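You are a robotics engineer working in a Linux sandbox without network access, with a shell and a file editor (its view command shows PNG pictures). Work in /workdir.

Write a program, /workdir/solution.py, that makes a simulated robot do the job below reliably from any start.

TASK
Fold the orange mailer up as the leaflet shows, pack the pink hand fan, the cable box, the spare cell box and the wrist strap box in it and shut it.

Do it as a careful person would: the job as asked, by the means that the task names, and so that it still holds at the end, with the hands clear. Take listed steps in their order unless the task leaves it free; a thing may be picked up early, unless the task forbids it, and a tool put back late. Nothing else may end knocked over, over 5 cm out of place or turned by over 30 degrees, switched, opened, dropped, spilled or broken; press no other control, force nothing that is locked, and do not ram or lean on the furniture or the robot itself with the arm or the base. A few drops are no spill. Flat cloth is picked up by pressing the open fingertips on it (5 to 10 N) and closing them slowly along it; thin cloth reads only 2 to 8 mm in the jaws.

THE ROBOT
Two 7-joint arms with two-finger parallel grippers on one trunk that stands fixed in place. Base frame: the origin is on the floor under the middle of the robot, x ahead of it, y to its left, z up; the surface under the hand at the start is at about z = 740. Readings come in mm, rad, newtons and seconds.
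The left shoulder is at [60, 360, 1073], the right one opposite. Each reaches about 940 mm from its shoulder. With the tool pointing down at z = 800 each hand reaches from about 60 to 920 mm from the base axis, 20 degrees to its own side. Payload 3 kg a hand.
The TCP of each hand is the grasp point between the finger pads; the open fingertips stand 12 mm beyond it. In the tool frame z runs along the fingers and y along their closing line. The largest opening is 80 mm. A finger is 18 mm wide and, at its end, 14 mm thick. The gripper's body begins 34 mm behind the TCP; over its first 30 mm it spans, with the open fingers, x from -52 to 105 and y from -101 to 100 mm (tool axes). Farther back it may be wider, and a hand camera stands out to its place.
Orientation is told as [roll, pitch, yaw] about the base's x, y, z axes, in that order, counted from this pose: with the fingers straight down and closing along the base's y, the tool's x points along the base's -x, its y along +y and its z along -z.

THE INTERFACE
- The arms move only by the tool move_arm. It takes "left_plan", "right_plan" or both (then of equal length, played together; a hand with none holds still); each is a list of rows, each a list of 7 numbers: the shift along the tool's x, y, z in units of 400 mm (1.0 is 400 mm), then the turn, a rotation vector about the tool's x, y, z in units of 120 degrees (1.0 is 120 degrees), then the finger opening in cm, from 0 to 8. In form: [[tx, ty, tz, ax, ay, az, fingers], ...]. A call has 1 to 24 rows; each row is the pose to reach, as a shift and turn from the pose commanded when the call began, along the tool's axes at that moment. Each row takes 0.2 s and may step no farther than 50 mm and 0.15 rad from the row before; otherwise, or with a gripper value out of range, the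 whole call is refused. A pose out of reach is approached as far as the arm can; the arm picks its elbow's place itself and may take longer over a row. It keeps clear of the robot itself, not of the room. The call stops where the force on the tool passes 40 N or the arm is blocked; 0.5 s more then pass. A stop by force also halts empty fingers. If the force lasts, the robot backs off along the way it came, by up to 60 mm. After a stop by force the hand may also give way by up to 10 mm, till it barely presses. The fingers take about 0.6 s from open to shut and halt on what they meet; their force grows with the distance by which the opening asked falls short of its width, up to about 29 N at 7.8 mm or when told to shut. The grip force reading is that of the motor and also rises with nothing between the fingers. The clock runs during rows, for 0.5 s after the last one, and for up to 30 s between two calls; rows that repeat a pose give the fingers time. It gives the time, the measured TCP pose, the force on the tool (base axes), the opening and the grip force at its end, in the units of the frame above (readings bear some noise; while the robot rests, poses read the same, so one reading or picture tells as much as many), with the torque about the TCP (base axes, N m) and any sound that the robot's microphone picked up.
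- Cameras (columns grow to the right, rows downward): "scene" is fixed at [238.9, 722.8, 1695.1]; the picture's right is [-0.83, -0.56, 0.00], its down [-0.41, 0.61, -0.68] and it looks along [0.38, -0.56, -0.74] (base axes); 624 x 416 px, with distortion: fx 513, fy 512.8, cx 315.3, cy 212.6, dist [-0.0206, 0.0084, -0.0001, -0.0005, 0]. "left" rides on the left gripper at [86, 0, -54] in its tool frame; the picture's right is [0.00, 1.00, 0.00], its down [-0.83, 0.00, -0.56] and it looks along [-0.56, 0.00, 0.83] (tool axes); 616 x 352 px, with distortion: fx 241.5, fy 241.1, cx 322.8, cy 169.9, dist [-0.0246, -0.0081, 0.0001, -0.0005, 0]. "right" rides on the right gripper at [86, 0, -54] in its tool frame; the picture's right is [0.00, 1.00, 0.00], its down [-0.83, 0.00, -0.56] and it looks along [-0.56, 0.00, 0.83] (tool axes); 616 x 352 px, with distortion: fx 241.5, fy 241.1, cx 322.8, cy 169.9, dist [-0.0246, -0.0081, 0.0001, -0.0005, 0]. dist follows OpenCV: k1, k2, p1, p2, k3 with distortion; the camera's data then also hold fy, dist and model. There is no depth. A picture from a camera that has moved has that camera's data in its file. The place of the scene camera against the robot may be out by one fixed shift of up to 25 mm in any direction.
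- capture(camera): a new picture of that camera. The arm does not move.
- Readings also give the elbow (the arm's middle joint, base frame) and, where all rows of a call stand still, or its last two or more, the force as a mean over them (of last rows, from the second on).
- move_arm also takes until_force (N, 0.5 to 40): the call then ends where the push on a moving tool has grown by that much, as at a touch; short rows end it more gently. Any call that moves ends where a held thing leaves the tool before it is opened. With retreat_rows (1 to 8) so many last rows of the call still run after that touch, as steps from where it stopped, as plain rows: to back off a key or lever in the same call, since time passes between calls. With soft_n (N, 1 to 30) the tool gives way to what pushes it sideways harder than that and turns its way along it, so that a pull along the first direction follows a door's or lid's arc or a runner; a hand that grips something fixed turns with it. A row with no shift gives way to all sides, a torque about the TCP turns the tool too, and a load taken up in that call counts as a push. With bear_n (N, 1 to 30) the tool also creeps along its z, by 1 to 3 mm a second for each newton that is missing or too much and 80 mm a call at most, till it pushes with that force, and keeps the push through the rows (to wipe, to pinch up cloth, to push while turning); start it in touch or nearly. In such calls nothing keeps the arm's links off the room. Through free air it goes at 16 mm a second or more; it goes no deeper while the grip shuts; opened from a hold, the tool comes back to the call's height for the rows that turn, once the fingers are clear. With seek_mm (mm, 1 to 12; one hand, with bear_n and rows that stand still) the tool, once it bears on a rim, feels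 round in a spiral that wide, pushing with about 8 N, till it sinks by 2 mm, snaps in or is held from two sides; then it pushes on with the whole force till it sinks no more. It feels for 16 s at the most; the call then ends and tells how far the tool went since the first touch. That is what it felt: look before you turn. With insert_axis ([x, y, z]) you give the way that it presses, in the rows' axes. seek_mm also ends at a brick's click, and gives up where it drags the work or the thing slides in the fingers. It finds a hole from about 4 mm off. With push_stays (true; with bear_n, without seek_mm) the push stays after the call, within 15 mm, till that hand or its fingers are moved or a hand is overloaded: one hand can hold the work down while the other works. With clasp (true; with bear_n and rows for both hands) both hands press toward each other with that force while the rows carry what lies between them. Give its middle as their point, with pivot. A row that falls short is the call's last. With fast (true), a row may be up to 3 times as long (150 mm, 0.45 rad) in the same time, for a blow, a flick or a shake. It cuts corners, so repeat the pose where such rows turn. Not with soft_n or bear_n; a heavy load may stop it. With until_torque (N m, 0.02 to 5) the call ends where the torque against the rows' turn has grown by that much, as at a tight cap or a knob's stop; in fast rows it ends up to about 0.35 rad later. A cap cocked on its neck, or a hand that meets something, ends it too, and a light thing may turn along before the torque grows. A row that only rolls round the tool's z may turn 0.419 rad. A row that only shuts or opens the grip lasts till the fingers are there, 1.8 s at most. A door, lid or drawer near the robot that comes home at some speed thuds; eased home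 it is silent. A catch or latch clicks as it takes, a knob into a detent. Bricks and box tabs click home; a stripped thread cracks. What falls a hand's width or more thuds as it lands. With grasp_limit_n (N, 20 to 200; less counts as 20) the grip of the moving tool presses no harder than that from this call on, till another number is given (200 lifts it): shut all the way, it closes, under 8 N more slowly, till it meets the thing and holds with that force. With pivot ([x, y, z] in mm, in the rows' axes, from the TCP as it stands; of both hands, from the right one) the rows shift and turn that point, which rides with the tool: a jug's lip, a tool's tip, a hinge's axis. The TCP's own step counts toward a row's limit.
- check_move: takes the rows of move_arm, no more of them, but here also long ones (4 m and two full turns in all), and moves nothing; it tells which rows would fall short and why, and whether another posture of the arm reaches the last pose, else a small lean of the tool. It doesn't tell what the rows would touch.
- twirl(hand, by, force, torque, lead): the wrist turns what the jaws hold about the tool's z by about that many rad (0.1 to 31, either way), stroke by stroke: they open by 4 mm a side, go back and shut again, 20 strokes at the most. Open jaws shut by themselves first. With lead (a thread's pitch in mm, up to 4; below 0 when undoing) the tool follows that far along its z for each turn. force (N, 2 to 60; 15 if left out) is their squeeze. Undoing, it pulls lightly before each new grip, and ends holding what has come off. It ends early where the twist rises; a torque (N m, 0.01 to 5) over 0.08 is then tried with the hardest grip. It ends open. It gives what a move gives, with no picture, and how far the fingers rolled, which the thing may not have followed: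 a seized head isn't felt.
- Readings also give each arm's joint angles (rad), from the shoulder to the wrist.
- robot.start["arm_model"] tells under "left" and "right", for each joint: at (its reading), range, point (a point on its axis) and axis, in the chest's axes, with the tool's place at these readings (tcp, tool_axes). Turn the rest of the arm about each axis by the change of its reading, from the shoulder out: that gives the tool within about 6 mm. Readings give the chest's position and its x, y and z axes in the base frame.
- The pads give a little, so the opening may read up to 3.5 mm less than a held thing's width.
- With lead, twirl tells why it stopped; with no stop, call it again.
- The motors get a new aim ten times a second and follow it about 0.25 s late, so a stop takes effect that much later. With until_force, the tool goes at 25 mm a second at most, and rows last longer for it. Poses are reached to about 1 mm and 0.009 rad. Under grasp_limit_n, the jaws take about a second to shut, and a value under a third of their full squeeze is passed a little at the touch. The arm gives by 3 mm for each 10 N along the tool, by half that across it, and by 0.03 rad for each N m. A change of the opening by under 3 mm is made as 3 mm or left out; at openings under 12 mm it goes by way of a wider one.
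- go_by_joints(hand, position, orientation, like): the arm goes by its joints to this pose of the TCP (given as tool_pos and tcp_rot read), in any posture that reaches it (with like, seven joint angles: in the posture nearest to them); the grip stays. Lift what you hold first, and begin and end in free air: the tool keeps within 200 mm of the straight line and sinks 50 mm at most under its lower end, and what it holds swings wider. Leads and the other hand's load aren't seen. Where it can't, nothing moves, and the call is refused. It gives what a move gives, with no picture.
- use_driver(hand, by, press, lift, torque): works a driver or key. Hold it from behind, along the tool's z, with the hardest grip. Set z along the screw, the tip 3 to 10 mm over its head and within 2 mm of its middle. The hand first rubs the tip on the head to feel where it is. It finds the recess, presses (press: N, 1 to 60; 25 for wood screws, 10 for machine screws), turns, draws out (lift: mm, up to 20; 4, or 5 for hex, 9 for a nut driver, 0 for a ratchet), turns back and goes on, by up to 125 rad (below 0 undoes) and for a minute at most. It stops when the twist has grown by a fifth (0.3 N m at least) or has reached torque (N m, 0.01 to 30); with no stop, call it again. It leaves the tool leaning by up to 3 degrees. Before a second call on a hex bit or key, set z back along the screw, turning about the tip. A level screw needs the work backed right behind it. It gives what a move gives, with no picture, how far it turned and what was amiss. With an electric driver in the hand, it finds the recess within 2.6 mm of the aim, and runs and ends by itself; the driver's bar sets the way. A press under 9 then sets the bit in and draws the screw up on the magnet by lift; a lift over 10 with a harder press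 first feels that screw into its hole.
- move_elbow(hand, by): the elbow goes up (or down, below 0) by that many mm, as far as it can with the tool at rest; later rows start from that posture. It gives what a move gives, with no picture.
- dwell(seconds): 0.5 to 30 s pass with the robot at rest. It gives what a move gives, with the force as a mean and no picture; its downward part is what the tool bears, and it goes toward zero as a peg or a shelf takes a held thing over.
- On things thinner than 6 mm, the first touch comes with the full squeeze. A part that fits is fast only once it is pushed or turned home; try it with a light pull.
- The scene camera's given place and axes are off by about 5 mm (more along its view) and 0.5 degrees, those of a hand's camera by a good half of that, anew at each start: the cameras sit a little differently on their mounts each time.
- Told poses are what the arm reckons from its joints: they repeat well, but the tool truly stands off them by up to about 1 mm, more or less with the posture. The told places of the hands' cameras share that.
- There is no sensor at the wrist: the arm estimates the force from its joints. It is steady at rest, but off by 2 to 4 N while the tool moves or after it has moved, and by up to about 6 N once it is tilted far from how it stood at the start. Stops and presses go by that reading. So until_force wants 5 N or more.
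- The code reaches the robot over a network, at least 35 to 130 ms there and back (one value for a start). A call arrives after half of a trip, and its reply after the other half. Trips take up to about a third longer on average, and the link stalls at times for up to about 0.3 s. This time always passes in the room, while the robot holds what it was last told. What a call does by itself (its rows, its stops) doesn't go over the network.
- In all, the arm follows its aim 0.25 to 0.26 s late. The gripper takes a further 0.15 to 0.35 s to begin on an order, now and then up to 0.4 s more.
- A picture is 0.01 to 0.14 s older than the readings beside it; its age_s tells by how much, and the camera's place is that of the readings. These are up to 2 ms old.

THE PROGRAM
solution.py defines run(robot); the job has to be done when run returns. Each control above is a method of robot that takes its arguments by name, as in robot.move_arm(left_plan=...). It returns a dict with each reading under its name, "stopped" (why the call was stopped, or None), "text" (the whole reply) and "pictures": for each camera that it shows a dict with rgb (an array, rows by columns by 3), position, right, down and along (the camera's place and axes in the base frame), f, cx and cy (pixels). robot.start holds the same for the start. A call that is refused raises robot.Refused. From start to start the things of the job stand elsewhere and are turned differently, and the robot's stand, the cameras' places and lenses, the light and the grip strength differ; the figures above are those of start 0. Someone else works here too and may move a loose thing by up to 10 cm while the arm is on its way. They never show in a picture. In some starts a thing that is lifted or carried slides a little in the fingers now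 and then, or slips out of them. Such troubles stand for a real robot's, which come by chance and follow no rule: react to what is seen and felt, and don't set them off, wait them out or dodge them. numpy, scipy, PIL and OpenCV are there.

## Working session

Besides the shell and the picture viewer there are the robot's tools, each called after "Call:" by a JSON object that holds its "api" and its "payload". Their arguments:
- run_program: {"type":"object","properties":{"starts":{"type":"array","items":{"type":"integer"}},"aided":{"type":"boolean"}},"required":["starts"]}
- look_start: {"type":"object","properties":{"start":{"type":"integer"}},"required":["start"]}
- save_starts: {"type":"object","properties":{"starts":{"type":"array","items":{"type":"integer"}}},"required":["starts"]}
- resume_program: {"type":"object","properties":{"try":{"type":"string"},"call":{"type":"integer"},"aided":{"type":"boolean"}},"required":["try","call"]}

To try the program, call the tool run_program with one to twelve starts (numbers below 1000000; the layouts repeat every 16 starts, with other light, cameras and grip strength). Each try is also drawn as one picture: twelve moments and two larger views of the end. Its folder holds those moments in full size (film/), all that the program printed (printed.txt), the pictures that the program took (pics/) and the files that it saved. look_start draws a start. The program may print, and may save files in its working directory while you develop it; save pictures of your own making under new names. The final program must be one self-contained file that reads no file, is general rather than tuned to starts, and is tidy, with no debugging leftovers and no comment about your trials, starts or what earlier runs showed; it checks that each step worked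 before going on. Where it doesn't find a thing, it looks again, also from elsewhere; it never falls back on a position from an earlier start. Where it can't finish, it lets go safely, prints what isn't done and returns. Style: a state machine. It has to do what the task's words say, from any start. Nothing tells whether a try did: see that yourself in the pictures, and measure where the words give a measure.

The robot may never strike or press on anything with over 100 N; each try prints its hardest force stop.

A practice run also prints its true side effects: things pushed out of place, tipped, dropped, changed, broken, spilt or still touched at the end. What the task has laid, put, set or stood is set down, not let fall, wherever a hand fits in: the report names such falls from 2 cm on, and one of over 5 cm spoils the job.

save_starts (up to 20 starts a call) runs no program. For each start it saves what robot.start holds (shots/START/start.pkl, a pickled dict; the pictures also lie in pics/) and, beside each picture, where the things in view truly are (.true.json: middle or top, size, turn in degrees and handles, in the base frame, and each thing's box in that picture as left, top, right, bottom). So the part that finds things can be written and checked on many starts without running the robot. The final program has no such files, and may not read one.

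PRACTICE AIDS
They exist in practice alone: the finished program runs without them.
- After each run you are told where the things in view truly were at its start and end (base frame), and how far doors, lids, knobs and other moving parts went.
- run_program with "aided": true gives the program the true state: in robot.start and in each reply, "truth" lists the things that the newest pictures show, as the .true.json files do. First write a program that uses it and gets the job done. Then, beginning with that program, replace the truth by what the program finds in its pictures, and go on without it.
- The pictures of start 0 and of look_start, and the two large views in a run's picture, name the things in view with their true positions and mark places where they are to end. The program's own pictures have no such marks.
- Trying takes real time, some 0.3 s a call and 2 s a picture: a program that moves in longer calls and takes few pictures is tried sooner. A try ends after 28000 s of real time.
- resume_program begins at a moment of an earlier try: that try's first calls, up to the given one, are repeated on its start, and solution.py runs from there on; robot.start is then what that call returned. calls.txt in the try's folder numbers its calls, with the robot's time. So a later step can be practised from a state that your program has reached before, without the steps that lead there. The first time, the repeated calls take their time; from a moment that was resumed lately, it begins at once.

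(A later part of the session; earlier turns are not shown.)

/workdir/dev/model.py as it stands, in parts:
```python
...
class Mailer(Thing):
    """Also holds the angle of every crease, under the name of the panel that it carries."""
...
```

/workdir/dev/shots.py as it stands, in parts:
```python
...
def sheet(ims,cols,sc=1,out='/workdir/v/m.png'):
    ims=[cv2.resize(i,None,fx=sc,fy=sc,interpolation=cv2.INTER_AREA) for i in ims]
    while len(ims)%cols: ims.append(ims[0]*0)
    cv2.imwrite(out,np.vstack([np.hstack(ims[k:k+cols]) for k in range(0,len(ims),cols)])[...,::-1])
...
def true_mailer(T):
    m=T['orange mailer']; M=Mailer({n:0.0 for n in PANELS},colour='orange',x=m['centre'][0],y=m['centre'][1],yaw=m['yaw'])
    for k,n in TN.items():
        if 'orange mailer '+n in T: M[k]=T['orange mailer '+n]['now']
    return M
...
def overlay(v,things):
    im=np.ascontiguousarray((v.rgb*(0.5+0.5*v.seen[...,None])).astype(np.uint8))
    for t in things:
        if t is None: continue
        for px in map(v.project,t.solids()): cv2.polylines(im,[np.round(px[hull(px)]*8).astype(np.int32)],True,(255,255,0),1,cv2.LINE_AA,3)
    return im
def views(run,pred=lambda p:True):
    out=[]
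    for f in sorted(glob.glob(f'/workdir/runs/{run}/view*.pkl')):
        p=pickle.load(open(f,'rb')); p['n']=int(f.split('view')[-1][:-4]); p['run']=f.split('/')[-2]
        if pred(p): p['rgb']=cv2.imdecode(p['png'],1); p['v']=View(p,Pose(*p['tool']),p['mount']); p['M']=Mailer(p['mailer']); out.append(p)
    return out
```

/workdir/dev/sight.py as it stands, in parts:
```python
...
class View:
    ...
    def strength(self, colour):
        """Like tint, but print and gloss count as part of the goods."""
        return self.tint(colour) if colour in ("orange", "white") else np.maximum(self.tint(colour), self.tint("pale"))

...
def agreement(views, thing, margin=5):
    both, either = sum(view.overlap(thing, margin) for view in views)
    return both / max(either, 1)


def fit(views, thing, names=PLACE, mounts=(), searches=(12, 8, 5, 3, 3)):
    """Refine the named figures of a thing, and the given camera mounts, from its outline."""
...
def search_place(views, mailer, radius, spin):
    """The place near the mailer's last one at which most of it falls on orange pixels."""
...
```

Call:
{"api": "run_program", "payload": {"starts": [46,47,43,52,34,35,37,38,39,40], "aided": true}}

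```text
start 46: the program ran to its end; ended at 48 s after 39 calls; force stops 0; side effects: none; picture: runs/065_start46/film.png
truly, at the start (base frame, mm): orange mailer middle [415.0, -29.0, 741.0], turned -78.0 degrees; pink hand fan middle [422.0, 288.0, 765.0], turned -11.0 degrees; orange mailer inside top [418.0, -28.0, 743.0], turned -78.0 degrees; cable box middle [707.0, -285.0, 750.0], turned -163.0 degrees; spare cell box middle [678.0, -427.0, 752.0], turned -146.0 degrees; wrist strap box middle [438.0, -384.0, 749.0], turned 53.0 degrees; orange mailer left lid wing middle [594.0, 144.0, 741.0], turned to 0.0 degrees (shut 90.0, open 0.0); orange mailer left back ear middle [487.0, 132.0, 741.0], turned to 0.0 degrees (shut 90.0, open 0.0); orange mailer right inner wall middle [464.0, -256.0, 741.0], turned to 0.0 degrees (shut 90.0, open 0.0); orange mailer lid middle [621.0, 16.0, 741.0], turned to -0.0 degrees (shut 90.0, open 0.0); orange mailer right wall top middle [456.0, -216.0, 741.0], turned to 0.0 degrees (shut 90.0, open 0.0); orange mailer back wall middle [519.0, -6.0, 741.0], turned to -0.0 degrees (shut 90.0, open 0.0); orange mailer right outer wall middle [447.0, -176.0, 741.0], turned to -0.0 degrees (shut 90.0, open 0.0); orange mailer tuck flap middle [720.0, 38.0, 741.0], turned to -0.0 degrees (shut 90.0, open 0.0); orange mailer right front ear middle [342.0, -189.0, 741.0], turned to -0.0 degrees (shut 90.0, open 0.0); orange mailer left outer wall middle [382.0, 119.0, 741.0], turned to 0.0 degrees (shut 90.0, open 0.0)
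truly, at the end (base frame, mm): orange mailer middle [415.0, -29.0, 741.0], turned -78.0 degrees; pink hand fan middle [422.0, 288.0, 765.0], turned -11.0 degrees; orange mailer inside top [418.0, -28.0, 743.0], turned -78.0 degrees; cable box middle [707.0, -285.0, 750.0], turned -163.0 degrees; spare cell box middle [678.0, -427.0, 752.0], turned -146.0 degrees; wrist strap box middle [438.0, -384.0, 749.0], turned 53.0 degrees
truly, parts that move: orange mailer left lid wing turns from 90 (shut) to 0 (open) degrees: 0 at the start, 0 to 0 on the way, 0 at the end; orange mailer left back ear turns from 90 (shut) to 0 (open) degrees: 0 at the start, 0 to 0 on the way, 0 at the end; orange mailer right inner wall turns from 90 (shut) to 0 (open) degrees: 0 at the start, 0 to 0 on the way, 0 at the end; orange mailer lid turns from 90 (shut) to 0 (open) degrees: -0 at the start, -0 to -0 on the way, -0 at the end; orange mailer right wall top turns from 90 (shut) to 0 (open) degrees: 0 at the start, 0 to 0 on the way, 0 at the end; orange mailer back wall turns from 90 (shut) to 0 (open) degrees: -0 at the start, -0 to -0 on the way, -0 at the end; orange mailer right outer wall turns from 90 (shut) to 0 (open) degrees: -0 at the start, -0 to -0 on the way, -0 at the end; orange mailer tuck flap turns from 90 (shut) to 0 (open) degrees: -0 at the start, -0 to -0 on the way, -0 at the end
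FAIL survey no flat mailer is in sight
FAIL survey row 13 was out of reach
FAIL survey row 1 was out of reach
FAIL survey row 1 was out of reach
FAIL survey row 2 was out of reach
FAIL survey row 2 was out of reach

start 47: the program ran to its end; ended at 789 s after 386 calls; force stops 0; side effects: none; picture: runs/065_start47/film.png
truly, at the start (base frame, mm): orange mailer middle [503.0, -149.0, 741.0], turned -69.0 degrees; pink hand fan middle [370.0, 307.0, 765.0], turned 25.0 degrees; orange mailer inside top [507.0, -148.0, 743.0], turned -69.0 degrees; cable box middle [518.0, -533.0, 750.0], turned 19.0 degrees; spare cell box middle [410.0, -436.0, 752.0], turned -143.0 degrees; wrist strap box middle [590.0, -476.0, 749.0], turned -78.0 degrees; orange mailer right front ear middle [454.0, -318.0, 741.0], turned to -0.0 degrees (shut 90.0, open 0.0); orange mailer right inner wall middle [585.0, -367.0, 741.0], turned to 0.0 degrees (shut 90.0, open 0.0); orange mailer left back ear middle [553.0, 20.0, 741.0], turned to 0.0 degrees (shut 90.0, open 0.0); orange mailer right wall top middle [571.0, -329.0, 741.0], turned to 0.0 degrees (shut 90.0, open 0.0); orange mailer back wall middle [603.0, -112.0, 741.0], turned to -0.0 degrees (shut 90.0, open 0.0); orange mailer left outer wall middle [451.0, -8.0, 741.0], turned to 0.0 degrees (shut 90.0, open 0.0); orange mailer right outer wall middle [556.0, -291.0, 741.0], turned to 0.0 degrees (shut 90.0, open 0.0); orange mailer left wall top middle [436.0, 30.0, 741.0], turned to 0.0 degrees (shut 90.0, open 0.0); orange mailer left lid wing middle [657.0, 47.0, 741.0], turned to 0.0 degrees (shut 90.0, open 0.0); orange mailer lid middle [702.0, -75.0, 741.0], turned to 0.0 degrees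 (shut 90.0, open 0.0)
truly, at the end (base frame, mm): orange mailer middle [458.0, -45.0, 741.0], turned -92.0 degrees; pink hand fan middle [402.0, 402.0, 765.0], turned 50.0 degrees; orange mailer inside top [462.0, -45.0, 743.0], turned -92.0 degrees; cable box middle [518.0, -533.0, 750.0], turned 19.0 degrees; spare cell box middle [410.0, -436.0, 752.0], turned -143.0 degrees; wrist strap box middle [590.0, -476.0, 749.0], turned -78.0 degrees; orange mailer right lid wing middle [524.0, -177.0, 885.0], turned to 8.6 degrees (shut 90.0, open 0.0); orange mailer left lid wing middle [536.0, 84.0, 885.0], turned to -1.3 degrees (shut 90.0, open 0.0); orange mailer right wall top middle [455.0, -155.0, 816.0], turned to 90.4 degrees (shut 90.0, open 0.0); orange mailer left inner wall middle [465.0, 185.0, 755.0], turned to 2.0 degrees (shut 90.0, open 0.0); orange mailer tuck flap middle [531.0, -47.0, 985.0], turned to 5.4 degrees (shut 90.0, open 0.0); orange mailer left back ear middle [528.0, 95.0, 778.0], turned to 6.9 degrees (shut 90.0, open 0.0); orange mailer left wall top middle [464.0, 147.0, 743.0], turned to 15.4 degrees (shut 90.0, open 0.0); orange mailer right outer wall middle [455.0, -158.0, 779.0], turned to 89.6 degrees (shut 90.0, open 0.0); orange mailer right inner wall middle [455.0, -151.0, 779.0], turned to 89.0 degrees (shut 90.0, open 0.0); orange mailer left front ear middle [423.0, 71.0, 778.0], turned to 82.1 degrees (shut 90.0, open 0.0)
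truly, parts that move: orange mailer right front ear turns from 90 (shut) to 0 (open) degrees: -0 at the start, -19.4 to 149.9 on the way, 89.6 at the end; orange mailer right inner wall turns from 90 (shut) to 0 (open) degrees: 0 at the start, 0 to 104.7 on the way, 89 at the end; orange mailer left back ear turns from 90 (shut) to 0 (open) degrees: 0 at the start, -38.3 to 6.9 on the way, 6.9 at the end; orange mailer right wall top turns from 90 (shut) to 0 (open) degrees: 0 at the start, 0 to 93.2 on the way, 90.4 at the end; orange mailer back wall turns from 90 (shut) to 0 (open) degrees: -0 at the start, -0 to 150.5 on the way, 88.4 at the end; orange mailer left outer wall turns from 90 (shut) to 0 (open) degrees: 0 at the start, -4.3 to 0.7 on the way, 0.2 at the end; orange mailer right outer wall turns from 90 (shut) to 0 (open) degrees: 0 at the start, 0 to 90.3 on the way, 89.6 at the end; orange mailer left wall top turns from 90 (shut) to 0 (open) degrees: 0 at the start, 0 to 16.9 on the way, 15.4 at the end
FAIL lock_side(-1) the edge slipped off the fingers
FAIL lock_side(-1) the edge slipped off the fingers
FAIL lock_side(-1) the mailer has been moved
FAIL lock_side(-1) the edge slipped off the fingers
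FAIL lock_side(-1) the edge slipped off the fingers
Not done: the mailer is not folded up, the hand fan is not packed, the spare cell box is not packed, the cable box is not packed, the wrist strap box is not packed, the mailer is not shut

start 43: the program ran to its end; ended at 816 s after 403 calls; force stops 0; side effects: none; picture: runs/065_start43/film.png
truly, at the start (base frame, mm): orange mailer middle [523.0, -93.0, 741.0], turned -105.0 degrees; pink hand fan middle [519.0, 312.0, 765.0], turned 13.0 degrees; orange mailer inside top [527.0, -94.0, 743.0], turned -105.0 degrees; cable box middle [595.0, -372.0, 750.0], turned -109.0 degrees; spare cell box middle [446.0, -511.0, 752.0], turned -49.0 degrees; wrist strap box middle [572.0, -454.0, 749.0], turned 133.0 degrees; orange mailer left outer wall middle [564.0, 52.0, 741.0], turned to 0.0 degrees (shut 90.0, open 0.0); orange mailer left front ear middle [460.0, 71.0, 741.0], turned to -0.0 degrees (shut 90.0, open 0.0); orange mailer left wall top middle [574.0, 92.0, 741.0], turned to 0.0 degrees (shut 90.0, open 0.0); orange mailer left inner wall middle [585.0, 131.0, 741.0], turned to 0.0 degrees (shut 90.0, open 0.0); orange mailer right inner wall middle [461.0, -317.0, 741.0], turned to 0.0 degrees (shut 90.0, open 0.0); orange mailer right wall top middle [472.0, -278.0, 741.0], turned to 0.0 degrees (shut 90.0, open 0.0); orange mailer left back ear middle [662.0, 15.0, 741.0], turned to 0.0 degrees (shut 90.0, open 0.0); orange mailer front wall middle [421.0, -65.0, 741.0], turned to 0.0 degrees (shut 90.0, open 0.0); orange mailer right outer wall middle [483.0, -239.0, 741.0], turned to 0.0 degrees (shut 90.0, open 0.0); orange mailer right front ear middle [384.0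, -201.0, 741.0], turned to -0.0 degrees (shut 90.0, open 0.0)
truly, at the end (base frame, mm): orange mailer right wall top middle [500.0, -107.0, 817.0], turned to 88.8 degrees (shut 90.0, open 0.0); orange mailer left wall top middle [495.0, 114.0, 817.0], turned to 90.0 degrees (shut 90.0, open 0.0); orange mailer right outer wall middle [500.0, -110.0, 779.0], turned to 89.6 degrees (shut 90.0, open 0.0); orange mailer left outer wall middle [495.0, 117.0, 779.0], turned to 89.6 degrees (shut 90.0, open 0.0); orange mailer left lid wing middle [496.0, 106.0, 786.0], turned to 89.2 degrees (shut 90.0, open 0.0); orange mailer right inner wall middle [500.0, -103.0, 780.0], turned to 90.6 degrees (shut 90.0, open 0.0); orange mailer left inner wall middle [495.0, 110.0, 780.0], turned to 89.4 degrees (shut 90.0, open 0.0); orange mailer lid middle [498.0, 4.0, 814.0], turned to 91.2 degrees (shut 90.0, open 0.0); orange bush middle [520.0, 576.0, 748.0], turned -91.0 degrees; orange mailer back wall middle [566.0, 5.0, 779.0], turned to 90.8 degrees (shut 90.0, open 0.0); blue cell middle [663.0, 576.0, 776.0], turned -93.0 degrees; orange mailer front wall middle [428.0, 2.0, 779.0], turned to 89.3 degrees (shut 90.0, open 0.0); mailer leaflet middle [882.0, 356.0, 873.0], turned -87.0 degrees; speed knob middle [592.0, 646.0, 751.0], turned -96.0 degrees; blue cell middle [663.0, 644.0, 776.0], turned -85.0 degrees
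truly, parts that move: orange mailer left outer wall turns from 90 (shut) to 0 (open) degrees: 0 at the start, -0.9 to 90.3 on the way, 89.6 at the end; orange mailer left front ear turns from 90 (shut) to 0 (open) degrees: -0 at the start, -22.3 to 137.6 on the way, 89.6 at the end; orange mailer left wall top turns from 90 (shut) to 0 (open) degrees: 0 at the start, 0 to 98.4 on the way, 90 at the end; orange mailer left inner wall turns from 90 (shut) to 0 (open) degrees: 0 at the start, 0 to 101.1 on the way, 89.4 at the end; orange mailer right inner wall turns from 90 (shut) to 0 (open) degrees: 0 at the start, 0 to 111.4 on the way, 90.6 at the end; orange mailer right wall top turns from 90 (shut) to 0 (open) degrees: 0 at the start, 0 to 89.2 on the way, 88.8 at the end; orange mailer left back ear turns from 90 (shut) to 0 (open) degrees: 0 at the start, -26.5 to 137.4 on the way, 89.6 at the end; orange mailer front wall turns from 90 (shut) to 0 (open) degrees: 0 at the start, 0 to 144.6 on the way, 89.3 at the end

start 52: the program ran to its end; ended at 900 s after 544 calls; force stops 0; side effects: none; picture: runs/065_start52/film.png
truly, at the start (base frame, mm): orange mailer middle [568.0, -195.0, 741.0], turned 26.0 degrees; pink hand fan middle [511.0, 243.0, 765.0], turned -5.0 degrees; orange mailer inside top [566.0, -192.0, 743.0], turned 26.0 degrees; cable box middle [355.0, -462.0, 750.0], turned -136.0 degrees; spare cell box middle [483.0, -420.0, 752.0], turned 161.0 degrees; wrist strap box middle [550.0, -507.0, 749.0], turned -84.0 degrees; orange mailer right back ear middle [649.0, -39.0, 741.0], turned to 0.0 degrees (shut 90.0, open 0.0); orange mailer right lid wing middle [593.0, 53.0, 741.0], turned to 0.0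 degrees (shut 90.0, open 0.0); orange mailer left front ear middle [486.0, -351.0, 741.0], turned to -0.0 degrees (shut 90.0, open 0.0); orange mailer right wall top middle [741.0, -112.0, 741.0], turned to 0.0 degrees (shut 90.0, open 0.0); orange mailer right outer wall middle [704.0, -130.0, 741.0], turned to 0.0 degrees (shut 90.0, open 0.0); orange mailer right inner wall middle [777.0, -94.0, 741.0], turned to 0.0 degrees (shut 90.0, open 0.0); orange mailer left inner wall middle [359.0, -296.0, 741.0], turned to 0.0 degrees (shut 90.0, open 0.0); orange mailer left wall top middle [395.0, -279.0, 741.0], turned to 0.0 degrees (shut 90.0, open 0.0); orange mailer left outer wall middle [432.0, -261.0, 741.0], turned to 0.0 degrees (shut 90.0, open 0.0); orange mailer back wall middle [521.0, -99.0, 741.0], turned to -0.0 degrees (shut 90.0, open 0.0)
truly, at the end (base frame, mm): orange mailer middle [441.0, -63.0, 741.0], turned -91.0 degrees; pink hand fan middle [470.0, -60.0, 768.0], turned -92.0 degrees; orange mailer inside top [445.0, -63.0, 743.0], turned -91.0 degrees; cable box middle [421.0, -50.0, 753.0], turned 179.0 degrees; wrist strap box middle [550.0, -507.0, 749.0], turned -84.0 degrees; orange mailer left lid wing middle [515.0, 66.0, 885.0], turned to -2.9 degrees (shut 90.0, open 0.0); head barrel middle [461.0, -801.0, 762.0], turned -86.0 degrees; rear grille middle [553.0, -800.0, 752.0], turned 111.0 degrees; orange mailer left wall top middle [442.0, 47.0, 816.0], turned to 90.4 degrees (shut 90.0, open 0.0); orange mailer left outer wall middle [443.0, 50.0, 779.0], turned to 89.6 degrees (shut 90.0, open 0.0); orange mailer tuck flap middle [510.0, -64.0, 985.0], turned to 4.5 degrees (shut 90.0, open 0.0); grey front ring middle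 [638.0, -801.0, 750.0], turned 163.0 degrees; head barrel middle [463.0, -889.0, 762.0], turned -92.0 degrees; orange mailer lid middle [512.0, -64.0, 884.0], turned to 0.3 degrees (shut 90.0, open 0.0); rear grille middle [553.0, -887.0, 752.0], turned -58.0 degrees; housing tray middle [543.0, -890.0, 745.0], turned -90.0 degrees
truly, parts that move: orange mailer right back ear turns from 90 (shut) to 0 (open) degrees: 0 at the start, -27.7 to 134.8 on the way, 89.6 at the end; orange mailer right lid wing turns from 90 (shut) to 0 (open) degrees: 0 at the start, 0 to 0.1 on the way, 0.1 at the end; orange mailer left front ear turns from 90 (shut) to 0 (open) degrees: -0 at the start, -20.4 to 139.1 on the way, 89.6 at the end; orange mailer right wall top turns from 90 (shut) to 0 (open) degrees: 0 at the start, 0 to 89.4 on the way, 88.3 at the end; orange mailer right outer wall turns from 90 (shut) to 0 (open) degrees: 0 at the start, 0 to 90.3 on the way, 89.6 at the end; orange mailer right inner wall turns from 90 (shut) to 0 (open) degrees: 0 at the start, 0 to 117.8 on the way, 91.1 at the end; orange mailer left inner wall turns from 90 (shut) to 0 (open) degrees: 0 at the start, 0 to 100 on the way, 89.1 at the end; orange mailer left wall top turns from 90 (shut) to 0 (open) degrees: 0 at the start, 0 to 99.5 on the way, 90.4 at the end
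FAIL pack(wrist strap box) the wrist strap box is no longer there
FAIL pack(wrist strap box) the wrist strap box is no longer there
FAIL pack(wrist strap box) the wrist strap box is no longer there
FAIL pack(wrist strap box) the wrist strap box is no longer there
FAIL pack(wrist strap box) the wrist strap box is no longer there
FAIL pack(wrist strap box) the wrist strap box is no longer there

start 34: the program ran to its end; ended at 880 s after 426 calls; force stops 0; side effects: none; picture: runs/065_start34/film.png
truly, at the start (base frame, mm): orange mailer middle [527.0, -2.0, 741.0], turned -83.0 degrees; pink hand fan middle [553.0, 292.0, 765.0], turned 5.0 degrees; orange mailer inside top [531.0, -2.0, 743.0], turned -83.0 degrees; cable box middle [605.0, -384.0, 750.0], turned 115.0 degrees; spare cell box middle [510.0, -324.0, 752.0], turned -164.0 degrees; wrist strap box middle [711.0, -302.0, 749.0], turned 172.0 degrees; orange mailer left back ear middle [614.0, 151.0, 741.0], turned to 0.0 degrees (shut 90.0, open 0.0); orange mailer left outer wall middle [509.0, 148.0, 741.0], turned to 0.0 degrees (shut 90.0, open 0.0); orange mailer left lid wing middle [722.0, 154.0, 741.0], turned to 0.0 degrees (shut 90.0, open 0.0); orange mailer left wall top middle [503.0, 188.0, 741.0], turned to 0.0 degrees (shut 90.0, open 0.0); orange mailer left inner wall middle [498.0, 228.0, 741.0], turned to 0.0 degrees (shut 90.0, open 0.0); orange mailer back wall middle [633.0, 11.0, 741.0], turned to -0.0 degrees (shut 90.0, open 0.0); orange mailer lid middle [737.0, 24.0, 741.0], turned to 0.0 degrees (shut 90.0, open 0.0); orange mailer right inner wall middle [556.0, -232.0, 741.0], turned to 0.0 degrees (shut 90.0, open 0.0); orange mailer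 left front ear middle [405.0, 125.0, 741.0], turned to -0.0 degrees (shut 90.0, open 0.0); orange mailer right wall top middle [551.0, -192.0, 741.0], turned to 0.0 degrees (shut 90.0, open 0.0)
truly, at the end (base frame, mm): orange mailer left wall top middle [499.0, 140.0, 817.0], turned to 88.6 degrees (shut 90.0, open 0.0); orange mailer right wall top middle [500.0, -80.0, 817.0], turned to 80.6 degrees (shut 90.0, open 0.0); orange mailer left outer wall middle [499.0, 143.0, 779.0], turned to 89.6 degrees (shut 90.0, open 0.0); orange mailer right outer wall middle [500.0, -84.0, 779.0], turned to 89.7 degrees (shut 90.0, open 0.0); orange mailer left inner wall middle [499.0, 136.0, 780.0], turned to 90.8 degrees (shut 90.0, open 0.0); orange mailer right inner wall middle [500.0, -77.0, 781.0], turned to 98.8 degrees (shut 90.0, open 0.0); orange mailer lid middle [501.0, 30.0, 814.0], turned to 91.2 degrees (shut 90.0, open 0.0); orange mailer front wall middle [430.0, 30.0, 779.0], turned to 89.2 degrees (shut 90.0, open 0.0); blue cell middle [713.0, 626.0, 776.0], turned -93.0 degrees; mailer leaflet middle [908.0, 425.0, 873.0], turned -86.0 degrees
truly, parts that move: orange mailer left back ear turns from 90 (shut) to 0 (open) degrees: 0 at the start, -31.7 to 135.6 on the way, 89.6 at the end; orange mailer left outer wall turns from 90 (shut) to 0 (open) degrees: 0 at the start, 0 to 90.3 on the way, 89.6 at the end; orange mailer left lid wing turns from 90 (shut) to 0 (open) degrees: 0 at the start, -0.1 to 146.2 on the way, 89.2 at the end; orange mailer left wall top turns from 90 (shut) to 0 (open) degrees: 0 at the start, 0 to 99.4 on the way, 88.6 at the end; orange mailer left inner wall turns from 90 (shut) to 0 (open) degrees: 0 at the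 start, 0 to 110.1 on the way, 90.8 at the end; orange mailer back wall turns from 90 (shut) to 0 (open) degrees: -0 at the start, -0 to 149 on the way, 90.8 at the end; orange mailer lid turns from 90 (shut) to 0 (open) degrees: 0 at the start, -2.2 to 91.3 on the way, 91.2 at the end; orange mailer right inner wall turns from 90 (shut) to 0 (open) degrees: 0 at the start, 0 to 109.7 on the way, 98.8 at the end
FAIL turn_ears(-1) row 15 was out of reach

start 35: the program ran to its end; ended at 936 s after 462 calls; force stops 0; side effects: none; picture: runs/065_start35/film.png
truly, at the start (base frame, mm): orange mailer middle [529.0, -70.0, 741.0], turned -80.0 degrees; pink hand fan middle [519.0, 318.0, 765.0], turned 23.0 degrees; orange mailer inside top [533.0, -69.0, 743.0], turned -80.0 degrees; cable box middle [405.0, -319.0, 750.0], turned 150.0 degrees; spare cell box middle [495.0, -412.0, 752.0], turned -121.0 degrees; wrist strap box middle [686.0, -330.0, 749.0], turned -100.0 degrees; orange mailer right inner wall middle [571.0, -298.0, 741.0], turned to 0.0 degrees (shut 90.0, open 0.0); orange mailer right wall top middle [564.0, -258.0, 741.0], turned to 0.0 degrees (shut 90.0, open 0.0); orange mailer right outer wall middle [557.0, -218.0, 741.0], turned to -0.0 degrees (shut 90.0, open 0.0); orange mailer right front ear middle [451.0, -228.0, 741.0], turned to -0.0 degrees (shut 90.0, open 0.0); orange mailer left back ear middle [608.0, 88.0, 741.0], turned to 0.0 degrees (shut 90.0, open 0.0); orange mailer left wall top middle [495.0, 119.0, 741.0], turned to 0.0 degrees (shut 90.0, open 0.0); orange mailer left outer wall middle [502.0, 79.0, 741.0], turned to 0.0 degrees (shut 90.0, open 0.0); orange mailer left inner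 wall middle [488.0, 159.0, 741.0], turned to 0.0 degrees (shut 90.0, open 0.0); orange mailer left lid wing middle [715.0, 97.0, 741.0], turned to 0.0 degrees (shut 90.0, open 0.0); orange mailer right back ear middle [658.0, -190.0, 741.0], turned to 0.0 degrees (shut 90.0, open 0.0)
truly, at the end (base frame, mm): orange mailer left wall top middle [482.0, 89.0, 817.0], turned to 86.9 degrees (shut 90.0, open 0.0); orange mailer right wall top middle [476.0, -132.0, 817.0], turned to 87.5 degrees (shut 90.0, open 0.0); orange mailer left outer wall middle [483.0, 92.0, 779.0], turned to 89.6 degrees (shut 90.0, open 0.0); orange mailer right outer wall middle [476.0, -135.0, 779.0], turned to 89.6 degrees (shut 90.0, open 0.0); orange mailer left inner wall middle [482.0, 85.0, 780.0], turned to 92.6 degrees (shut 90.0, open 0.0); orange mailer right inner wall middle [476.0, -128.0, 780.0], turned to 92.0 degrees (shut 90.0, open 0.0); orange mailer lid middle [479.0, -22.0, 814.0], turned to 91.0 degrees (shut 90.0, open 0.0); mailer leaflet middle [829.0, 387.0, 873.0], turned -92.0 degrees; orange mailer tuck flap middle [413.0, -20.0, 778.0], turned to 88.7 degrees (shut 90.0, open 0.0); orange mailer front wall middle [410.0, -20.0, 779.0], turned to 89.1 degrees (shut 90.0, open 0.0); blue cell middle [613.0, 576.0, 776.0], turned -93.0 degrees
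truly, parts that move: orange mailer right inner wall turns from 90 (shut) to 0 (open) degrees: 0 at the start, 0 to 111.2 on the way, 92 at the end; orange mailer right wall top turns from 90 (shut) to 0 (open) degrees: 0 at the start, 0 to 89.1 on the way, 87.5 at the end; orange mailer right outer wall turns from 90 (shut) to 0 (open) degrees: -0 at the start, -0 to 90.3 on the way, 89.6 at the end; orange mailer right front ear turns from 90 (shut) to 0 (open) degrees: -0 at the start, -21.9 to 139.4 on the way, 89.6 at the end; orange mailer left back ear turns from 90 (shut) to 0 (open) degrees: 0 at the start, -25.8 to 136.1 on the way, 89.6 at the end; orange mailer left wall top turns from 90 (shut) to 0 (open) degrees: 0 at the start, 0 to 99.5 on the way, 86.9 at the end; orange mailer left outer wall turns from 90 (shut) to 0 (open) degrees: 0 at the start, -0.1 to 90.3 on the way, 89.6 at the end; orange mailer left inner wall turns from 90 (shut) to 0 (open) degrees: 0 at the start, 0 to 110.2 on the way, 92.6 at the end
FAIL pack(wrist strap box) stopped in row 12 (right hand): the held thing left the tool; the comm

start 37: the program ran to its end; ended at 966 s after 505 calls; force stops 2, the hardest at 40 N; side effects: none; picture: runs/065_start37/film.png
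truly, at the start (base frame, mm): orange mailer middle [456.0, -127.0, 741.0], turned -53.0 degrees; pink hand fan middle [479.0, 262.0, 765.0], turned -13.0 degrees; orange mailer inside top [460.0, -124.0, 743.0], turned -53.0 degrees; cable box middle [478.0, -395.0, 750.0], turned 32.0 degrees; spare cell box middle [384.0, -424.0, 752.0], turned 145.0 degrees; wrist strap box middle [610.0, -498.0, 749.0], turned -165.0 degrees; orange mailer right front ear middle [457.0, -303.0, 741.0], turned to -0.0 degrees (shut 90.0, open 0.0); orange mailer lid middle [626.0, 0.0, 741.0], turned to -0.0 degrees (shut 90.0, open 0.0); orange mailer back wall middle [542.0, -63.0, 741.0], turned to -0.0 degrees (shut 90.0, open 0.0); orange mailer left lid wing middle [549.0, 105.0, 741.0], turned to 0.0 degrees (shut 90.0, open 0.0); orange mailer left back ear middle [456.0, 50.0, 741.0], turned to 0.0 degrees (shut 90.0, open 0.0); orange mailer right inner wall middle [595.0, -313.0, 741.0], turned to 0.0 degrees (shut 90.0, open 0.0); orange mailer tuck flap middle [707.0, 60.0, 741.0], turned to -0.0 degrees (shut 90.0, open 0.0); orange mailer right lid wing middle [705.0, -104.0, 741.0], turned to 0.0 degrees (shut 90.0, open 0.0); orange mailer right wall top middle [571.0, -280.0, 741.0], turned to 0.0 degrees (shut 90.0, open 0.0); orange mailer right back ear middle [625.0, -177.0, 741.0], turned to 0.0 degrees (shut 90.0, open 0.0)
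truly, at the end (base frame, mm): orange mailer left wall top middle [496.0, 80.0, 816.0], turned to 94.8 degrees (shut 90.0, open 0.0); orange mailer right wall top middle [494.0, -140.0, 817.0], turned to 81.4 degrees (shut 90.0, open 0.0); orange mailer left outer wall middle [496.0, 84.0, 779.0], turned to 89.7 degrees (shut 90.0, open 0.0); orange mailer left lid wing middle [497.0, 72.0, 786.0], turned to 89.2 degrees (shut 90.0, open 0.0); orange mailer right outer wall middle [494.0, -143.0, 779.0], turned to 89.7 degrees (shut 90.0, open 0.0); orange mailer right inner wall middle [494.0, -136.0, 781.0], turned to 98.0 degrees (shut 90.0, open 0.0); orange mailer lid middle [495.0, -30.0, 814.0], turned to 90.9 degrees (shut 90.0, open 0.0); mailer leaflet middle [809.0, 394.0, 873.0], turned -87.0 degrees; orange mailer front wall middle [426.0, -29.0, 779.0], turned to 89.2 degrees (shut 90.0, open 0.0); blue cell middle [613.0, 576.0, 776.0], turned -93.0 degrees; orange bush middle [470.0, 576.0, 748.0], turned -91.0 degrees; thumb nut middle [403.0, 575.0, 750.0], turned -85.0 degrees
truly, parts that move: orange mailer right front ear turns from 90 (shut) to 0 (open) degrees: -0 at the start, -22 to 141.1 on the way, 89.6 at the end; orange mailer lid turns from 90 (shut) to 0 (open) degrees: -0 at the start, -1.5 to 91 on the way, 90.9 at the end; orange mailer back wall turns from 90 (shut) to 0 (open) degrees: -0 at the start, -0 to 146.6 on the way, 91 at the end; orange mailer left lid wing turns from 90 (shut) to 0 (open) degrees: 0 at the start, -13.6 to 146 on the way, 89.2 at the end; orange mailer left back ear turns from 90 (shut) to 0 (open) degrees: 0 at the start, -25.1 to 135.8 on the way, 89.6 at the end; orange mailer right inner wall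 turns from 90 (shut) to 0 (open) degrees: 0 at the start, 0 to 113.1 on the way, 98 at the end; orange mailer tuck flap turns from 90 (shut) to 0 (open) degrees: -0 at the start, -44.5 to 121.4 on the way, 88.7 at the end; orange mailer right lid wing turns from 90 (shut) to 0 (open) degrees: 0 at the start, -0.4 to 144.8 on the way, 89.3 at the end
FAIL pack(spare cell box) stopped in row 12 (right hand): the held thing left the tool; the comm
FAIL pack(spare cell box) the hand can't get at the spare cell box
FAIL shut(1) stopped in row 4 (left hand): the force on the tool passed its limit a

start 38: the program ran to its end; ended at 940 s after 451 calls; force stops 1, the hardest at 70 N; side effects: none; picture: runs/065_start38/film.png
truly, at the start (base frame, mm): orange mailer middle [535.0, -44.0, 741.0], turned -117.0 degrees; pink hand fan middle [511.0, 289.0, 765.0], turned -20.0 degrees; orange mailer inside top [539.0, -46.0, 743.0], turned -117.0 degrees; cable box middle [484.0, -512.0, 750.0], turned 135.0 degrees; spare cell box middle [584.0, -453.0, 752.0], turned 48.0 degrees; wrist strap box middle [388.0, -394.0, 749.0], turned -59.0 degrees; orange mailer front wall middle [440.0, 4.0, 741.0], turned to 0.0 degrees (shut 90.0, open 0.0); orange mailer left outer wall middle [604.0, 91.0, 741.0], turned to 0.0 degrees (shut 90.0, open 0.0); orange mailer back wall middle [630.0, -92.0, 741.0], turned to -0.0 degrees (shut 90.0, open 0.0); orange mailer left front ear middle [505.0, 130.0, 741.0], turned to -0.0 degrees (shut 90.0, open 0.0); orange mailer left wall top middle [622.0, 127.0, 741.0], turned to 0.0 degrees (shut 90.0, open 0.0); orange mailer left back ear middle [693.0, 34.0, 741.0], turned to 0.0 degrees (shut 90.0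, open 0.0); orange mailer right outer wall middle [467.0, -179.0, 741.0], turned to -0.0 degrees (shut 90.0, open 0.0); orange mailer right inner wall middle [430.0, -251.0, 741.0], turned to 0.0 degrees (shut 90.0, open 0.0); orange mailer right front ear middle [377.0, -122.0, 741.0], turned to -0.0 degrees (shut 90.0, open 0.0); orange mailer left inner wall middle [640.0, 163.0, 741.0], turned to 0.0 degrees (shut 90.0, open 0.0)
truly, at the end (base frame, mm): orange mailer right wall top middle [504.0, -111.0, 817.0], turned to 86.4 degrees (shut 90.0, open 0.0); orange mailer left wall top middle [503.0, 109.0, 816.0], turned to 93.3 degrees (shut 90.0, open 0.0); orange mailer right outer wall middle [504.0, -114.0, 779.0], turned to 89.7 degrees (shut 90.0, open 0.0); orange mailer left outer wall middle [503.0, 113.0, 779.0], turned to 89.7 degrees (shut 90.0, open 0.0); orange mailer left lid wing middle [503.0, 101.0, 786.0], turned to 89.2 degrees (shut 90.0, open 0.0); orange mailer right inner wall middle [504.0, -107.0, 780.0], turned to 93.0 degrees (shut 90.0, open 0.0); orange mailer left inner wall middle [503.0, 105.0, 779.0], turned to 86.2 degrees (shut 90.0, open 0.0); orange mailer lid middle [504.0, -1.0, 814.0], turned to 91.2 degrees (shut 90.0, open 0.0); blue cell middle [663.0, 576.0, 776.0], turned -93.0 degrees; orange mailer front wall middle [434.0, -1.0, 779.0], turned to 89.3 degrees (shut 90.0, open 0.0); mailer leaflet middle [880.0, 382.0, 873.0], turned -79.0 degrees
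truly, parts that move: orange mailer front wall turns from 90 (shut) to 0 (open) degrees: 0 at the start, 0 to 144.5 on the way, 89.3 at the end; orange mailer left outer wall turns from 90 (shut) to 0 (open) degrees: 0 at the start, -0.1 to 90.3 on the way, 89.7 at the end; orange mailer back wall turns from 90 (shut) to 0 (open) degrees: -0 at the start, -0 to 146.6 on the way, 90.8 at the end; orange mailer left front ear turns from 90 (shut) to 0 (open) degrees: -0 at the start, -21.8 to 149.4 on the way, 89.6 at the end; orange mailer left wall top turns from 90 (shut) to 0 (open) degrees: 0 at the start, 0 to 98.3 on the way, 93.3 at the end; orange mailer left back ear turns from 90 (shut) to 0 (open) degrees: 0 at the start, -24.9 to 129.7 on the way, 89.6 at the end; orange mailer right outer wall turns from 90 (shut) to 0 (open) degrees: -0 at the start, -0 to 90.4 on the way, 89.7 at the end; orange mailer right inner wall turns from 90 (shut) to 0 (open) degrees: 0 at the start, 0 to 122.4 on the way, 93 at the end
FAIL turn_ears(-1) row 15 was out of reach

start 39: the program ran to its end; ended at 839 s after 408 calls; force stops 1, the hardest at 40 N; side effects: none; picture: runs/065_start39/film.png
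truly, at the start (base frame, mm): orange mailer middle [437.0, -15.0, 741.0], turned -116.0 degrees; pink hand fan middle [506.0, 347.0, 765.0], turned 24.0 degrees; orange mailer inside top [440.0, -17.0, 743.0], turned -116.0 degrees; cable box middle [532.0, -436.0, 750.0], turned 131.0 degrees; spare cell box middle [432.0, -381.0, 752.0], turned -42.0 degrees; wrist strap box middle [533.0, -354.0, 749.0], turned -120.0 degrees; orange mailer left back ear middle [594.0, 65.0, 741.0], turned to 0.0 degrees (shut 90.0, open 0.0); orange mailer left outer wall middle [504.0, 120.0, 741.0], turned to 0.0 degrees (shut 90.0, open 0.0); orange mailer left wall top middle [522.0, 157.0, 741.0], turned to 0.0 degrees (shut 90.0, open 0.0); orange mailer left inner wall middle [540.0, 193.0, 741.0], turned to 0.0 degrees (shut 90.0, open 0.0); orange mailer left front ear middle [405.0, 158.0, 741.0], turned to -0.0 degrees (shut 90.0, open 0.0); orange mailer left lid wing middle [685.0, 7.0, 741.0], turned to 0.0 degrees (shut 90.0, open 0.0); orange mailer back wall middle [532.0, -63.0, 741.0], turned to -0.0 degrees (shut 90.0, open 0.0); orange mailer lid middle [626.0, -109.0, 741.0], turned to -0.0 degrees (shut 90.0, open 0.0); orange mailer front wall middle [341.0, 32.0, 741.0], turned to 0.0 degrees (shut 90.0, open 0.0); orange mailer right lid wing middle [569.0, -226.0, 741.0], turned to 0.0 degrees (shut 90.0, open 0.0)
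truly, at the end (base frame, mm): orange mailer right wall top middle [438.0, -109.0, 817.0], turned to 88.2 degrees (shut 90.0, open 0.0); orange mailer left wall top middle [438.0, 111.0, 817.0], turned to 89.8 degrees (shut 90.0, open 0.0); orange mailer right outer wall middle [438.0, -112.0, 779.0], turned to 89.6 degrees (shut 90.0, open 0.0); orange mailer left outer wall middle [438.0, 115.0, 779.0], turned to 89.6 degrees (shut 90.0, open 0.0); orange mailer left lid wing middle [438.0, 104.0, 786.0], turned to 89.2 degrees (shut 90.0, open 0.0); orange mailer right inner wall middle [438.0, -105.0, 780.0], turned to 91.2 degrees (shut 90.0, open 0.0); orange mailer left inner wall middle [438.0, 108.0, 780.0], turned to 89.6 degrees (shut 90.0, open 0.0); mailer leaflet middle [734.0, 422.0, 873.0], turned -87.0 degrees; orange mailer lid middle [438.0, 1.0, 814.0], turned to 91.1 degrees (shut 90.0, open 0.0); orange mailer front wall middle [368.0, 1.0, 779.0], turned to 89.2 degrees (shut 90.0, open 0.0); blue cell middle [563.0, 626.0, 776.0], turned -93.0 degrees
truly, parts that move: orange mailer left back ear turns from 90 (shut) to 0 (open) degrees: 0 at the start, -25.8 to 136 on the way, 89.6 at the end; orange mailer left outer wall turns from 90 (shut) to 0 (open) degrees: 0 at the start, -1.1 to 90.3 on the way, 89.6 at the end; orange mailer left wall top turns from 90 (shut) to 0 (open) degrees: 0 at the start, 0 to 99.5 on the way, 89.8 at the end; orange mailer left inner wall turns from 90 (shut) to 0 (open) degrees: 0 at the start, 0 to 106.4 on the way, 89.6 at the end; orange mailer left front ear turns from 90 (shut) to 0 (open) degrees: -0 at the start, -22.8 to 139 on the way, 89.6 at the end; orange mailer left lid wing turns from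 90 (shut) to 0 (open) degrees: 0 at the start, -11.4 to 144.8 on the way, 89.2 at the end; orange mailer back wall turns from 90 (shut) to 0 (open) degrees: -0 at the start, -0 to 146.8 on the way, 90.9 at the end; orange mailer lid turns from 90 (shut) to 0 (open) degrees: -0 at the start, -1.8 to 91.1 on the way, 91.1 at the end
FAIL raise_flap(front) stopped in row 8 (left hand): the force on the tool passed its limit a

start 40: the program ran to its end; ended at 65 s after 47 calls; force stops 0; side effects: none; picture: runs/065_start40/film.png
truly, at the start (base frame, mm): orange mailer middle [449.0, -10.0, 741.0], turned -107.0 degrees; pink hand fan middle [357.0, 358.0, 765.0], turned 38.0 degrees; orange mailer inside top [453.0, -12.0, 743.0], turned -107.0 degrees; cable box middle [349.0, -369.0, 750.0], turned -157.0 degrees; spare cell box middle [522.0, -360.0, 752.0], turned 44.0 degrees; wrist strap box middle [585.0, -467.0, 749.0], turned 107.0 degrees; orange mailer left back ear middle [590.0, 95.0, 741.0], turned to 0.0 degrees (shut 90.0, open 0.0); orange mailer left outer wall middle [492.0, 134.0, 741.0], turned to 0.0 degrees (shut 90.0, open 0.0); orange mailer left wall top middle [504.0, 173.0, 741.0], turned to 0.0 degrees (shut 90.0, open 0.0); orange mailer left inner wall middle [516.0, 212.0, 741.0], turned to 0.0 degrees (shut 90.0, open 0.0); orange mailer left lid wing middle [690.0, 53.0, 741.0], turned to 0.0 degrees (shut 90.0, open 0.0); orange mailer back wall middle [551.0, -41.0, 741.0], turned to -0.0 degrees (shut 90.0, open 0.0); orange mailer left front ear middle [389.0, 155.0, 741.0], turned to -0.0 degrees (shut 90.0, open 0.0); orange mailer lid middle [651.0, -71.0, 741.0], turned to -0.0 degrees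 (shut 90.0, open 0.0); orange mailer front wall middle [347.0, 20.0, 741.0], turned to 0.0 degrees (shut 90.0, open 0.0); orange mailer right inner wall middle [382.0, -233.0, 741.0], turned to 0.0 degrees (shut 90.0, open 0.0)
truly, at the end (base frame, mm): orange mailer middle [449.0, -10.0, 741.0], turned -107.0 degrees; pink hand fan middle [357.0, 358.0, 765.0], turned 38.0 degrees; orange mailer inside top [453.0, -12.0, 743.0], turned -107.0 degrees; cable box middle [349.0, -369.0, 750.0], turned -157.0 degrees; spare cell box middle [522.0, -360.0, 752.0], turned 44.0 degrees; wrist strap box middle [585.0, -467.0, 749.0], turned 107.0 degrees
truly, parts that move: orange mailer left back ear turns from 90 (shut) to 0 (open) degrees: 0 at the start, 0 to 0 on the way, 0 at the end; orange mailer left outer wall turns from 90 (shut) to 0 (open) degrees: 0 at the start, 0 to 0 on the way, 0 at the end; orange mailer left wall top turns from 90 (shut) to 0 (open) degrees: 0 at the start, 0 to 0 on the way, 0 at the end; orange mailer left inner wall turns from 90 (shut) to 0 (open) degrees: 0 at the start, 0 to 0 on the way, 0 at the end; orange mailer left lid wing turns from 90 (shut) to 0 (open) degrees: 0 at the start, 0 to 0 on the way, 0 at the end; orange mailer back wall turns from 90 (shut) to 0 (open) degrees: -0 at the start, -0 to -0 on the way, -0 at the end; orange mailer left front ear turns from 90 (shut) to 0 (open) degrees: -0 at the start, -0 to -0 on the way, -0 at the end; orange mailer lid turns from 90 (shut) to 0 (open) degrees: -0 at the start, -0 to -0 on the way, -0 at the end
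FAIL survey no flat mailer is in sight
FAIL survey no flat mailer is in sight
FAIL survey row 12 was out of reach
FAIL survey row 1 was out of reach
FAIL survey row 1 was out of reach
FAIL survey row 1 was out of reach
```

```bash
cd /workdir; dev/s
```

```text
== runs/065_start34
 | 0 survey | 12 park(fan) | 29 flap(front) | 46 mv(front) | 57 flap(tuck) | 73 mv(front) | 84 raise_back(-1) Rbe=0/-15 Lbe=0/-15 A0.92 | 107 ears(1) Lbe=0/-15 | 131 ears(-1) | FAIL ears(-1): row 15 was out of reach | 140 recover Lbe=0/31 | 149 ears(-1) | 173 lock(1) | 214 lock(-1) | 262 pack(fan) | 287 stow_fan(fan) | 298 pack(cell) | 322 pack(cable) | 347 pack(strap) A0.92 | 371 wing(1) | 384 wing(-1) | 397 shut(-1) | end 426
== runs/065_start35
 | 0 survey | 12 flap(front) | 31 mv(front) | 42 flap(tuck) | 59 mv(front) | 70 park(fan) | 87 park(cable) | 104 raise_back(1) | 127 ears(1) | 152 ears(-1) | 177 lock(1) | 220 lock(-1) | 264 pack(fan) | 289 stow_fan(fan) | 300 pack(cell) | 324 pack(cable) | 348 pack(strap) | FAIL pack(strap): stopped in row 12 (right hand): the held thing left the tool; the commanded p | 358 recover | 366 search_goods(3) | 383 pack(strap) | 407 wing(1) | 420 wing(-1) | 433 shut(1) | end 462
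== runs/065_start37
 | 0 survey | 12 flap(tuck) | 29 park(cable) | 46 mv(tuck) | 57 flap(front) | 75 park(fan) | 92 mv(front) | 103 raise_back(1) | 126 ears(1) | 151 ears(-1) | 176 lock(1) Lbe=91/78 | 217 lock(-1) | 260 pack(fan) | 285 stow_fan(fan) | 296 pack(cell) | FAIL pack(cell): stopped in row 12 (right hand): the held thing left the tool; the commanded po | 306 recover | 314 search_goods(1) | 331 pack(cell) | FAIL pack(cell): the hand can't get at the cell | 337 recover | 345 park(cell) | 362 pack(cell) A0.92 | 387 pack(cable) A0.90 | 411 pack(strap) A0.90 | 435 wing(1) A0.92 | 448 wing(-1) | 461 shut(1) | FAIL shut(1): stopped in row 4 (left hand): the force on the tool passed its limit at 40 N (the | 468 recover A0.92 | 476 shut(1) | end 505
== runs/065_start38
 | 0 survey | 12 flap(front) | 29 mv(front) | 40 flap(tuck) | 57 park(fan) | 74 mv(front) | 85 raise_back(1) ERR-0.4,2.3,0.2 | 108 ears(1) ERR-0.1,2.3,0.4 | 132 ears(-1) ERR-0.7,2.7,-0.3 | 156 ears(-1) | FAIL ears(-1): row 15 was out of reach | 165 recover ERR-1.1,2.4,-0.3 Lbe=15/30 | 174 ears(-1) | 198 lock(1) | 246 lock(-1) | 288 pack(fan) | 313 stow_fan(fan) | 324 pack(cell) | 348 pack(cable) | 372 pack(strap) A0.92 | 396 wing(1) A0.92 | 409 wing(-1) | 422 shut(1) | end 451
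== runs/065_start39
 | 0 survey | 12 flap(front) | FAIL flap(front): stopped in row 8 (left hand): the force on the tool passed its limit at 40 N  | 18 recover | 26 flap(front) | 44 flap(tuck) | 60 mv(front) | 71 park(fan) | 88 raise_back(1) | 111 ears(1) | 136 ears(-1) Lbe=90/78 | 161 lock(1) | 201 lock(-1) | 245 pack(fan) | 270 stow_fan(fan) | 281 pack(cell) A0.92 | 305 pack(cable) A0.89 | 329 pack(strap) A0.88 | 353 wing(1) A0.92 | 366 wing(-1) | 379 shut(1) | end 408
== runs/065_start40
 | 0 survey | FAIL survey: no flat mailer is in sight | 9 recover | 14 survey | FAIL survey: no flat mailer is in sight | 23 recover | 28 survey | FAIL survey: row 12 was out of reach | 29 recover | 34 survey | FAIL survey: row 1 was out of reach | 35 recover | 40 survey | FAIL survey: row 1 was out of reach | 41 recover | 46 survey | FAIL survey: row 1 was out of reach
== runs/065_start43
 | 0 survey | 12 flap(front) | 29 mv(front) | 40 flap(tuck) | 57 mv(front) | 68 park(fan) | 85 raise_back(1) Rbe=0/-12 Lbe=0/-12 | 108 ears(1) Lbe=0/-12 | 133 ears(-1) | 158 lock(1) | 197 lock(-1) | 240 pack(fan) | 265 stow_fan(fan) | 276 pack(cell) | 300 pack(cable) A0.92 | 324 pack(strap) A0.92 | 348 wing(1) | 361 wing(-1) | 374 shut(1) Rw=32/89 | end 403
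== runs/065_start46
 | 0 survey | FAIL survey: no flat mailer is in sight | 9 recover | 14 survey | FAIL survey: row 13 was out of reach | 15 recover | 20 survey | FAIL survey: row 1 was out of reach | 21 recover | 26 survey | FAIL survey: row 1 was out of reach | 27 recover | 32 survey | FAIL survey: row 2 was out of reach | 33 recover | 38 survey | FAIL survey: row 2 was out of reach
== runs/065_start47
 | 0 survey | 12 flap(front) | 30 mv(front) | 41 flap(tuck) | 59 mv(front) | 71 park(fan) | 88 raise_back(1) Rbe=0/-19 Lbe=0/-19 A0.90 | 111 ears(1) Rbe=0/-14 Lbe=0/-19 A0.91 | 135 ears(1) tuck=20/6 Lbe=0/-19 A0.87 | 160 ears(-1) tuck=22/6 Lbe=83/7 A0.92 | 185 lock(1) tuck=26/5 Lbe=85/7 A0.87 | 224 lock(-1) tuck=39/5 Lbe=81/7 A0.88 | 283 lock(-1) | FAIL lock(-1): the edge slipped off the fingers | 296 recover tuck=49/5 Lbe=83/7 A0.87 | 304 lock(-1) | FAIL lock(-1): the edge slipped off the fingers | 318 recover tuck=50/5 Lbe=81/7 Ltop=73/16 Lin=73/2 A0.75 | 326 lock(-1) | FAIL lock(-1): the mailer has been moved | 328 recover tuck=49/5 Lbe=81/7 A0.88 | 336 lock(-1) | FAIL lock(-1): the edge slipped off the fingers | 350 recover tuck=49/5 Lbe=81/7 A0.88 | 358 lock(-1) | FAIL lock(-1): the edge slipped off the fingers | 372 recover tuck=49/5 Lbe=84/7 A0.88 | 381 give_up | end 386
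== runs/065_start52
 | 0 survey | 12 park(cell) | 29 flap(front) | 48 park(fan) | 65 flap(tuck) | 82 mv(tuck) | 95 raise_back(1) Rbe=0/-13 Lbe=0/-13 | 118 ears(1) Lbe=0/-13 | 143 ears(-1) | 168 lock(1) | 213 lock(-1) | 253 pack(fan) | 278 stow_fan(fan) | 289 pack(cell) | 313 pack(cable) | 337 pack(strap) | FAIL pack(strap): the strap is no longer there | 344 recover | 353 search_goods(3) | 370 pack(strap) | FAIL pack(strap): the strap is no longer there | 392 recover | 400 search_goods(3) | 417 pack(strap) | FAIL pack(strap): the strap is no longer there | 439 recover | 447 search_goods(3) | 464 pack(strap) | FAIL pack(strap): the strap is no longer there | 471 recover A0.92 | 479 search_goods(3) | 496 pack(strap) | FAIL pack(strap): the strap is no longer there | 512 recover | 520 search_goods(3) | 537 pack(strap) | FAIL pack(strap): the strap is no longer there
```

```bash
cd /workdir
cd dev; cat > t9.py <<'E'
from shots import *
from scene import *
ims=[]
for run in ('065_start46','065_start40'):
    P=views(run,lambda p:p['n']<10); V=[p['v'] for p in P]; T=true_mailer(P[-1]['T'])
    blank=Mailer(dict.fromkeys(PANELS, 0.0), colour="orange", x=540, y=0, yaw=0)
    b=fit(V,search_place(V[:2],blank,294,180)); print([round(b[k]-T[k],1) for k in PLACE],[round(agreement([v],T),2) for v in V],agreement(V,b))
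    ims+=[overlay(V[0],[b]),cv2.cvtColor((V[0].strength('orange')*255).astype(np.uint8),cv2.COLOR_GRAY2RGB)]
p=views('065_start52',lambda p:p['n'] in(341,343,344))[-1]; v=p['v']
ims+=[overlay(v,[]),cv2.cvtColor((v.strength('green')*255).astype(np.uint8),cv2.COLOR_GRAY2RGB)]
sheet(ims,2,0.8)
E
python t9.py; grep -B1 'FAIL survey: row' ../runs/065_start4[06]/log.txt -h | cut -c1-260 | grep -v '^#' | head -4
```

```text
[np.float64(75.2), np.float64(92.4), np.float64(240.0)] [np.float64(0.98), np.float64(0.98), np.float64(0.96), np.float64(0.93), np.float64(0.99), np.float64(0.97)] 0.8508672660337685
[np.float64(71.9), np.float64(11.7), np.float64(230.6)] [np.float64(0.98), np.float64(0.96), np.float64(0.97), np.float64(0.95), np.float64(0.98), np.float64(0.98)] 0.8437447381714094
29  l[-334.4,-33.6,369.5]F[2,0,0]g80 r[277.8,153.3,369.8]F[-1,-1,1]g80  lJ2=-1.72 lJ7=-3.64 rJ2=-1.72 rJ7=-3.64 !left hand out of reach,approached as far as the arm can: row 12 (row 12: joint 2,7 at its end (1 is at the shoulder); short by 2.0 mm and 0.07 rad)
--
35  l[-334.6,-36.9,422.5]F[2,0,1]g80 r[279.2,151.3,422.4]F[0,0,1]g80  lJ2=-1.72 lJ7=-3.64 rJ2=-1.72 rJ7=-3.64 !left hand out of reach,approached as far as the arm can: row 1 (row 1: joint 2,7 at its end (1 is at the shoulder); short by 8.0 mm and 0.087 rad)  !
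--
```

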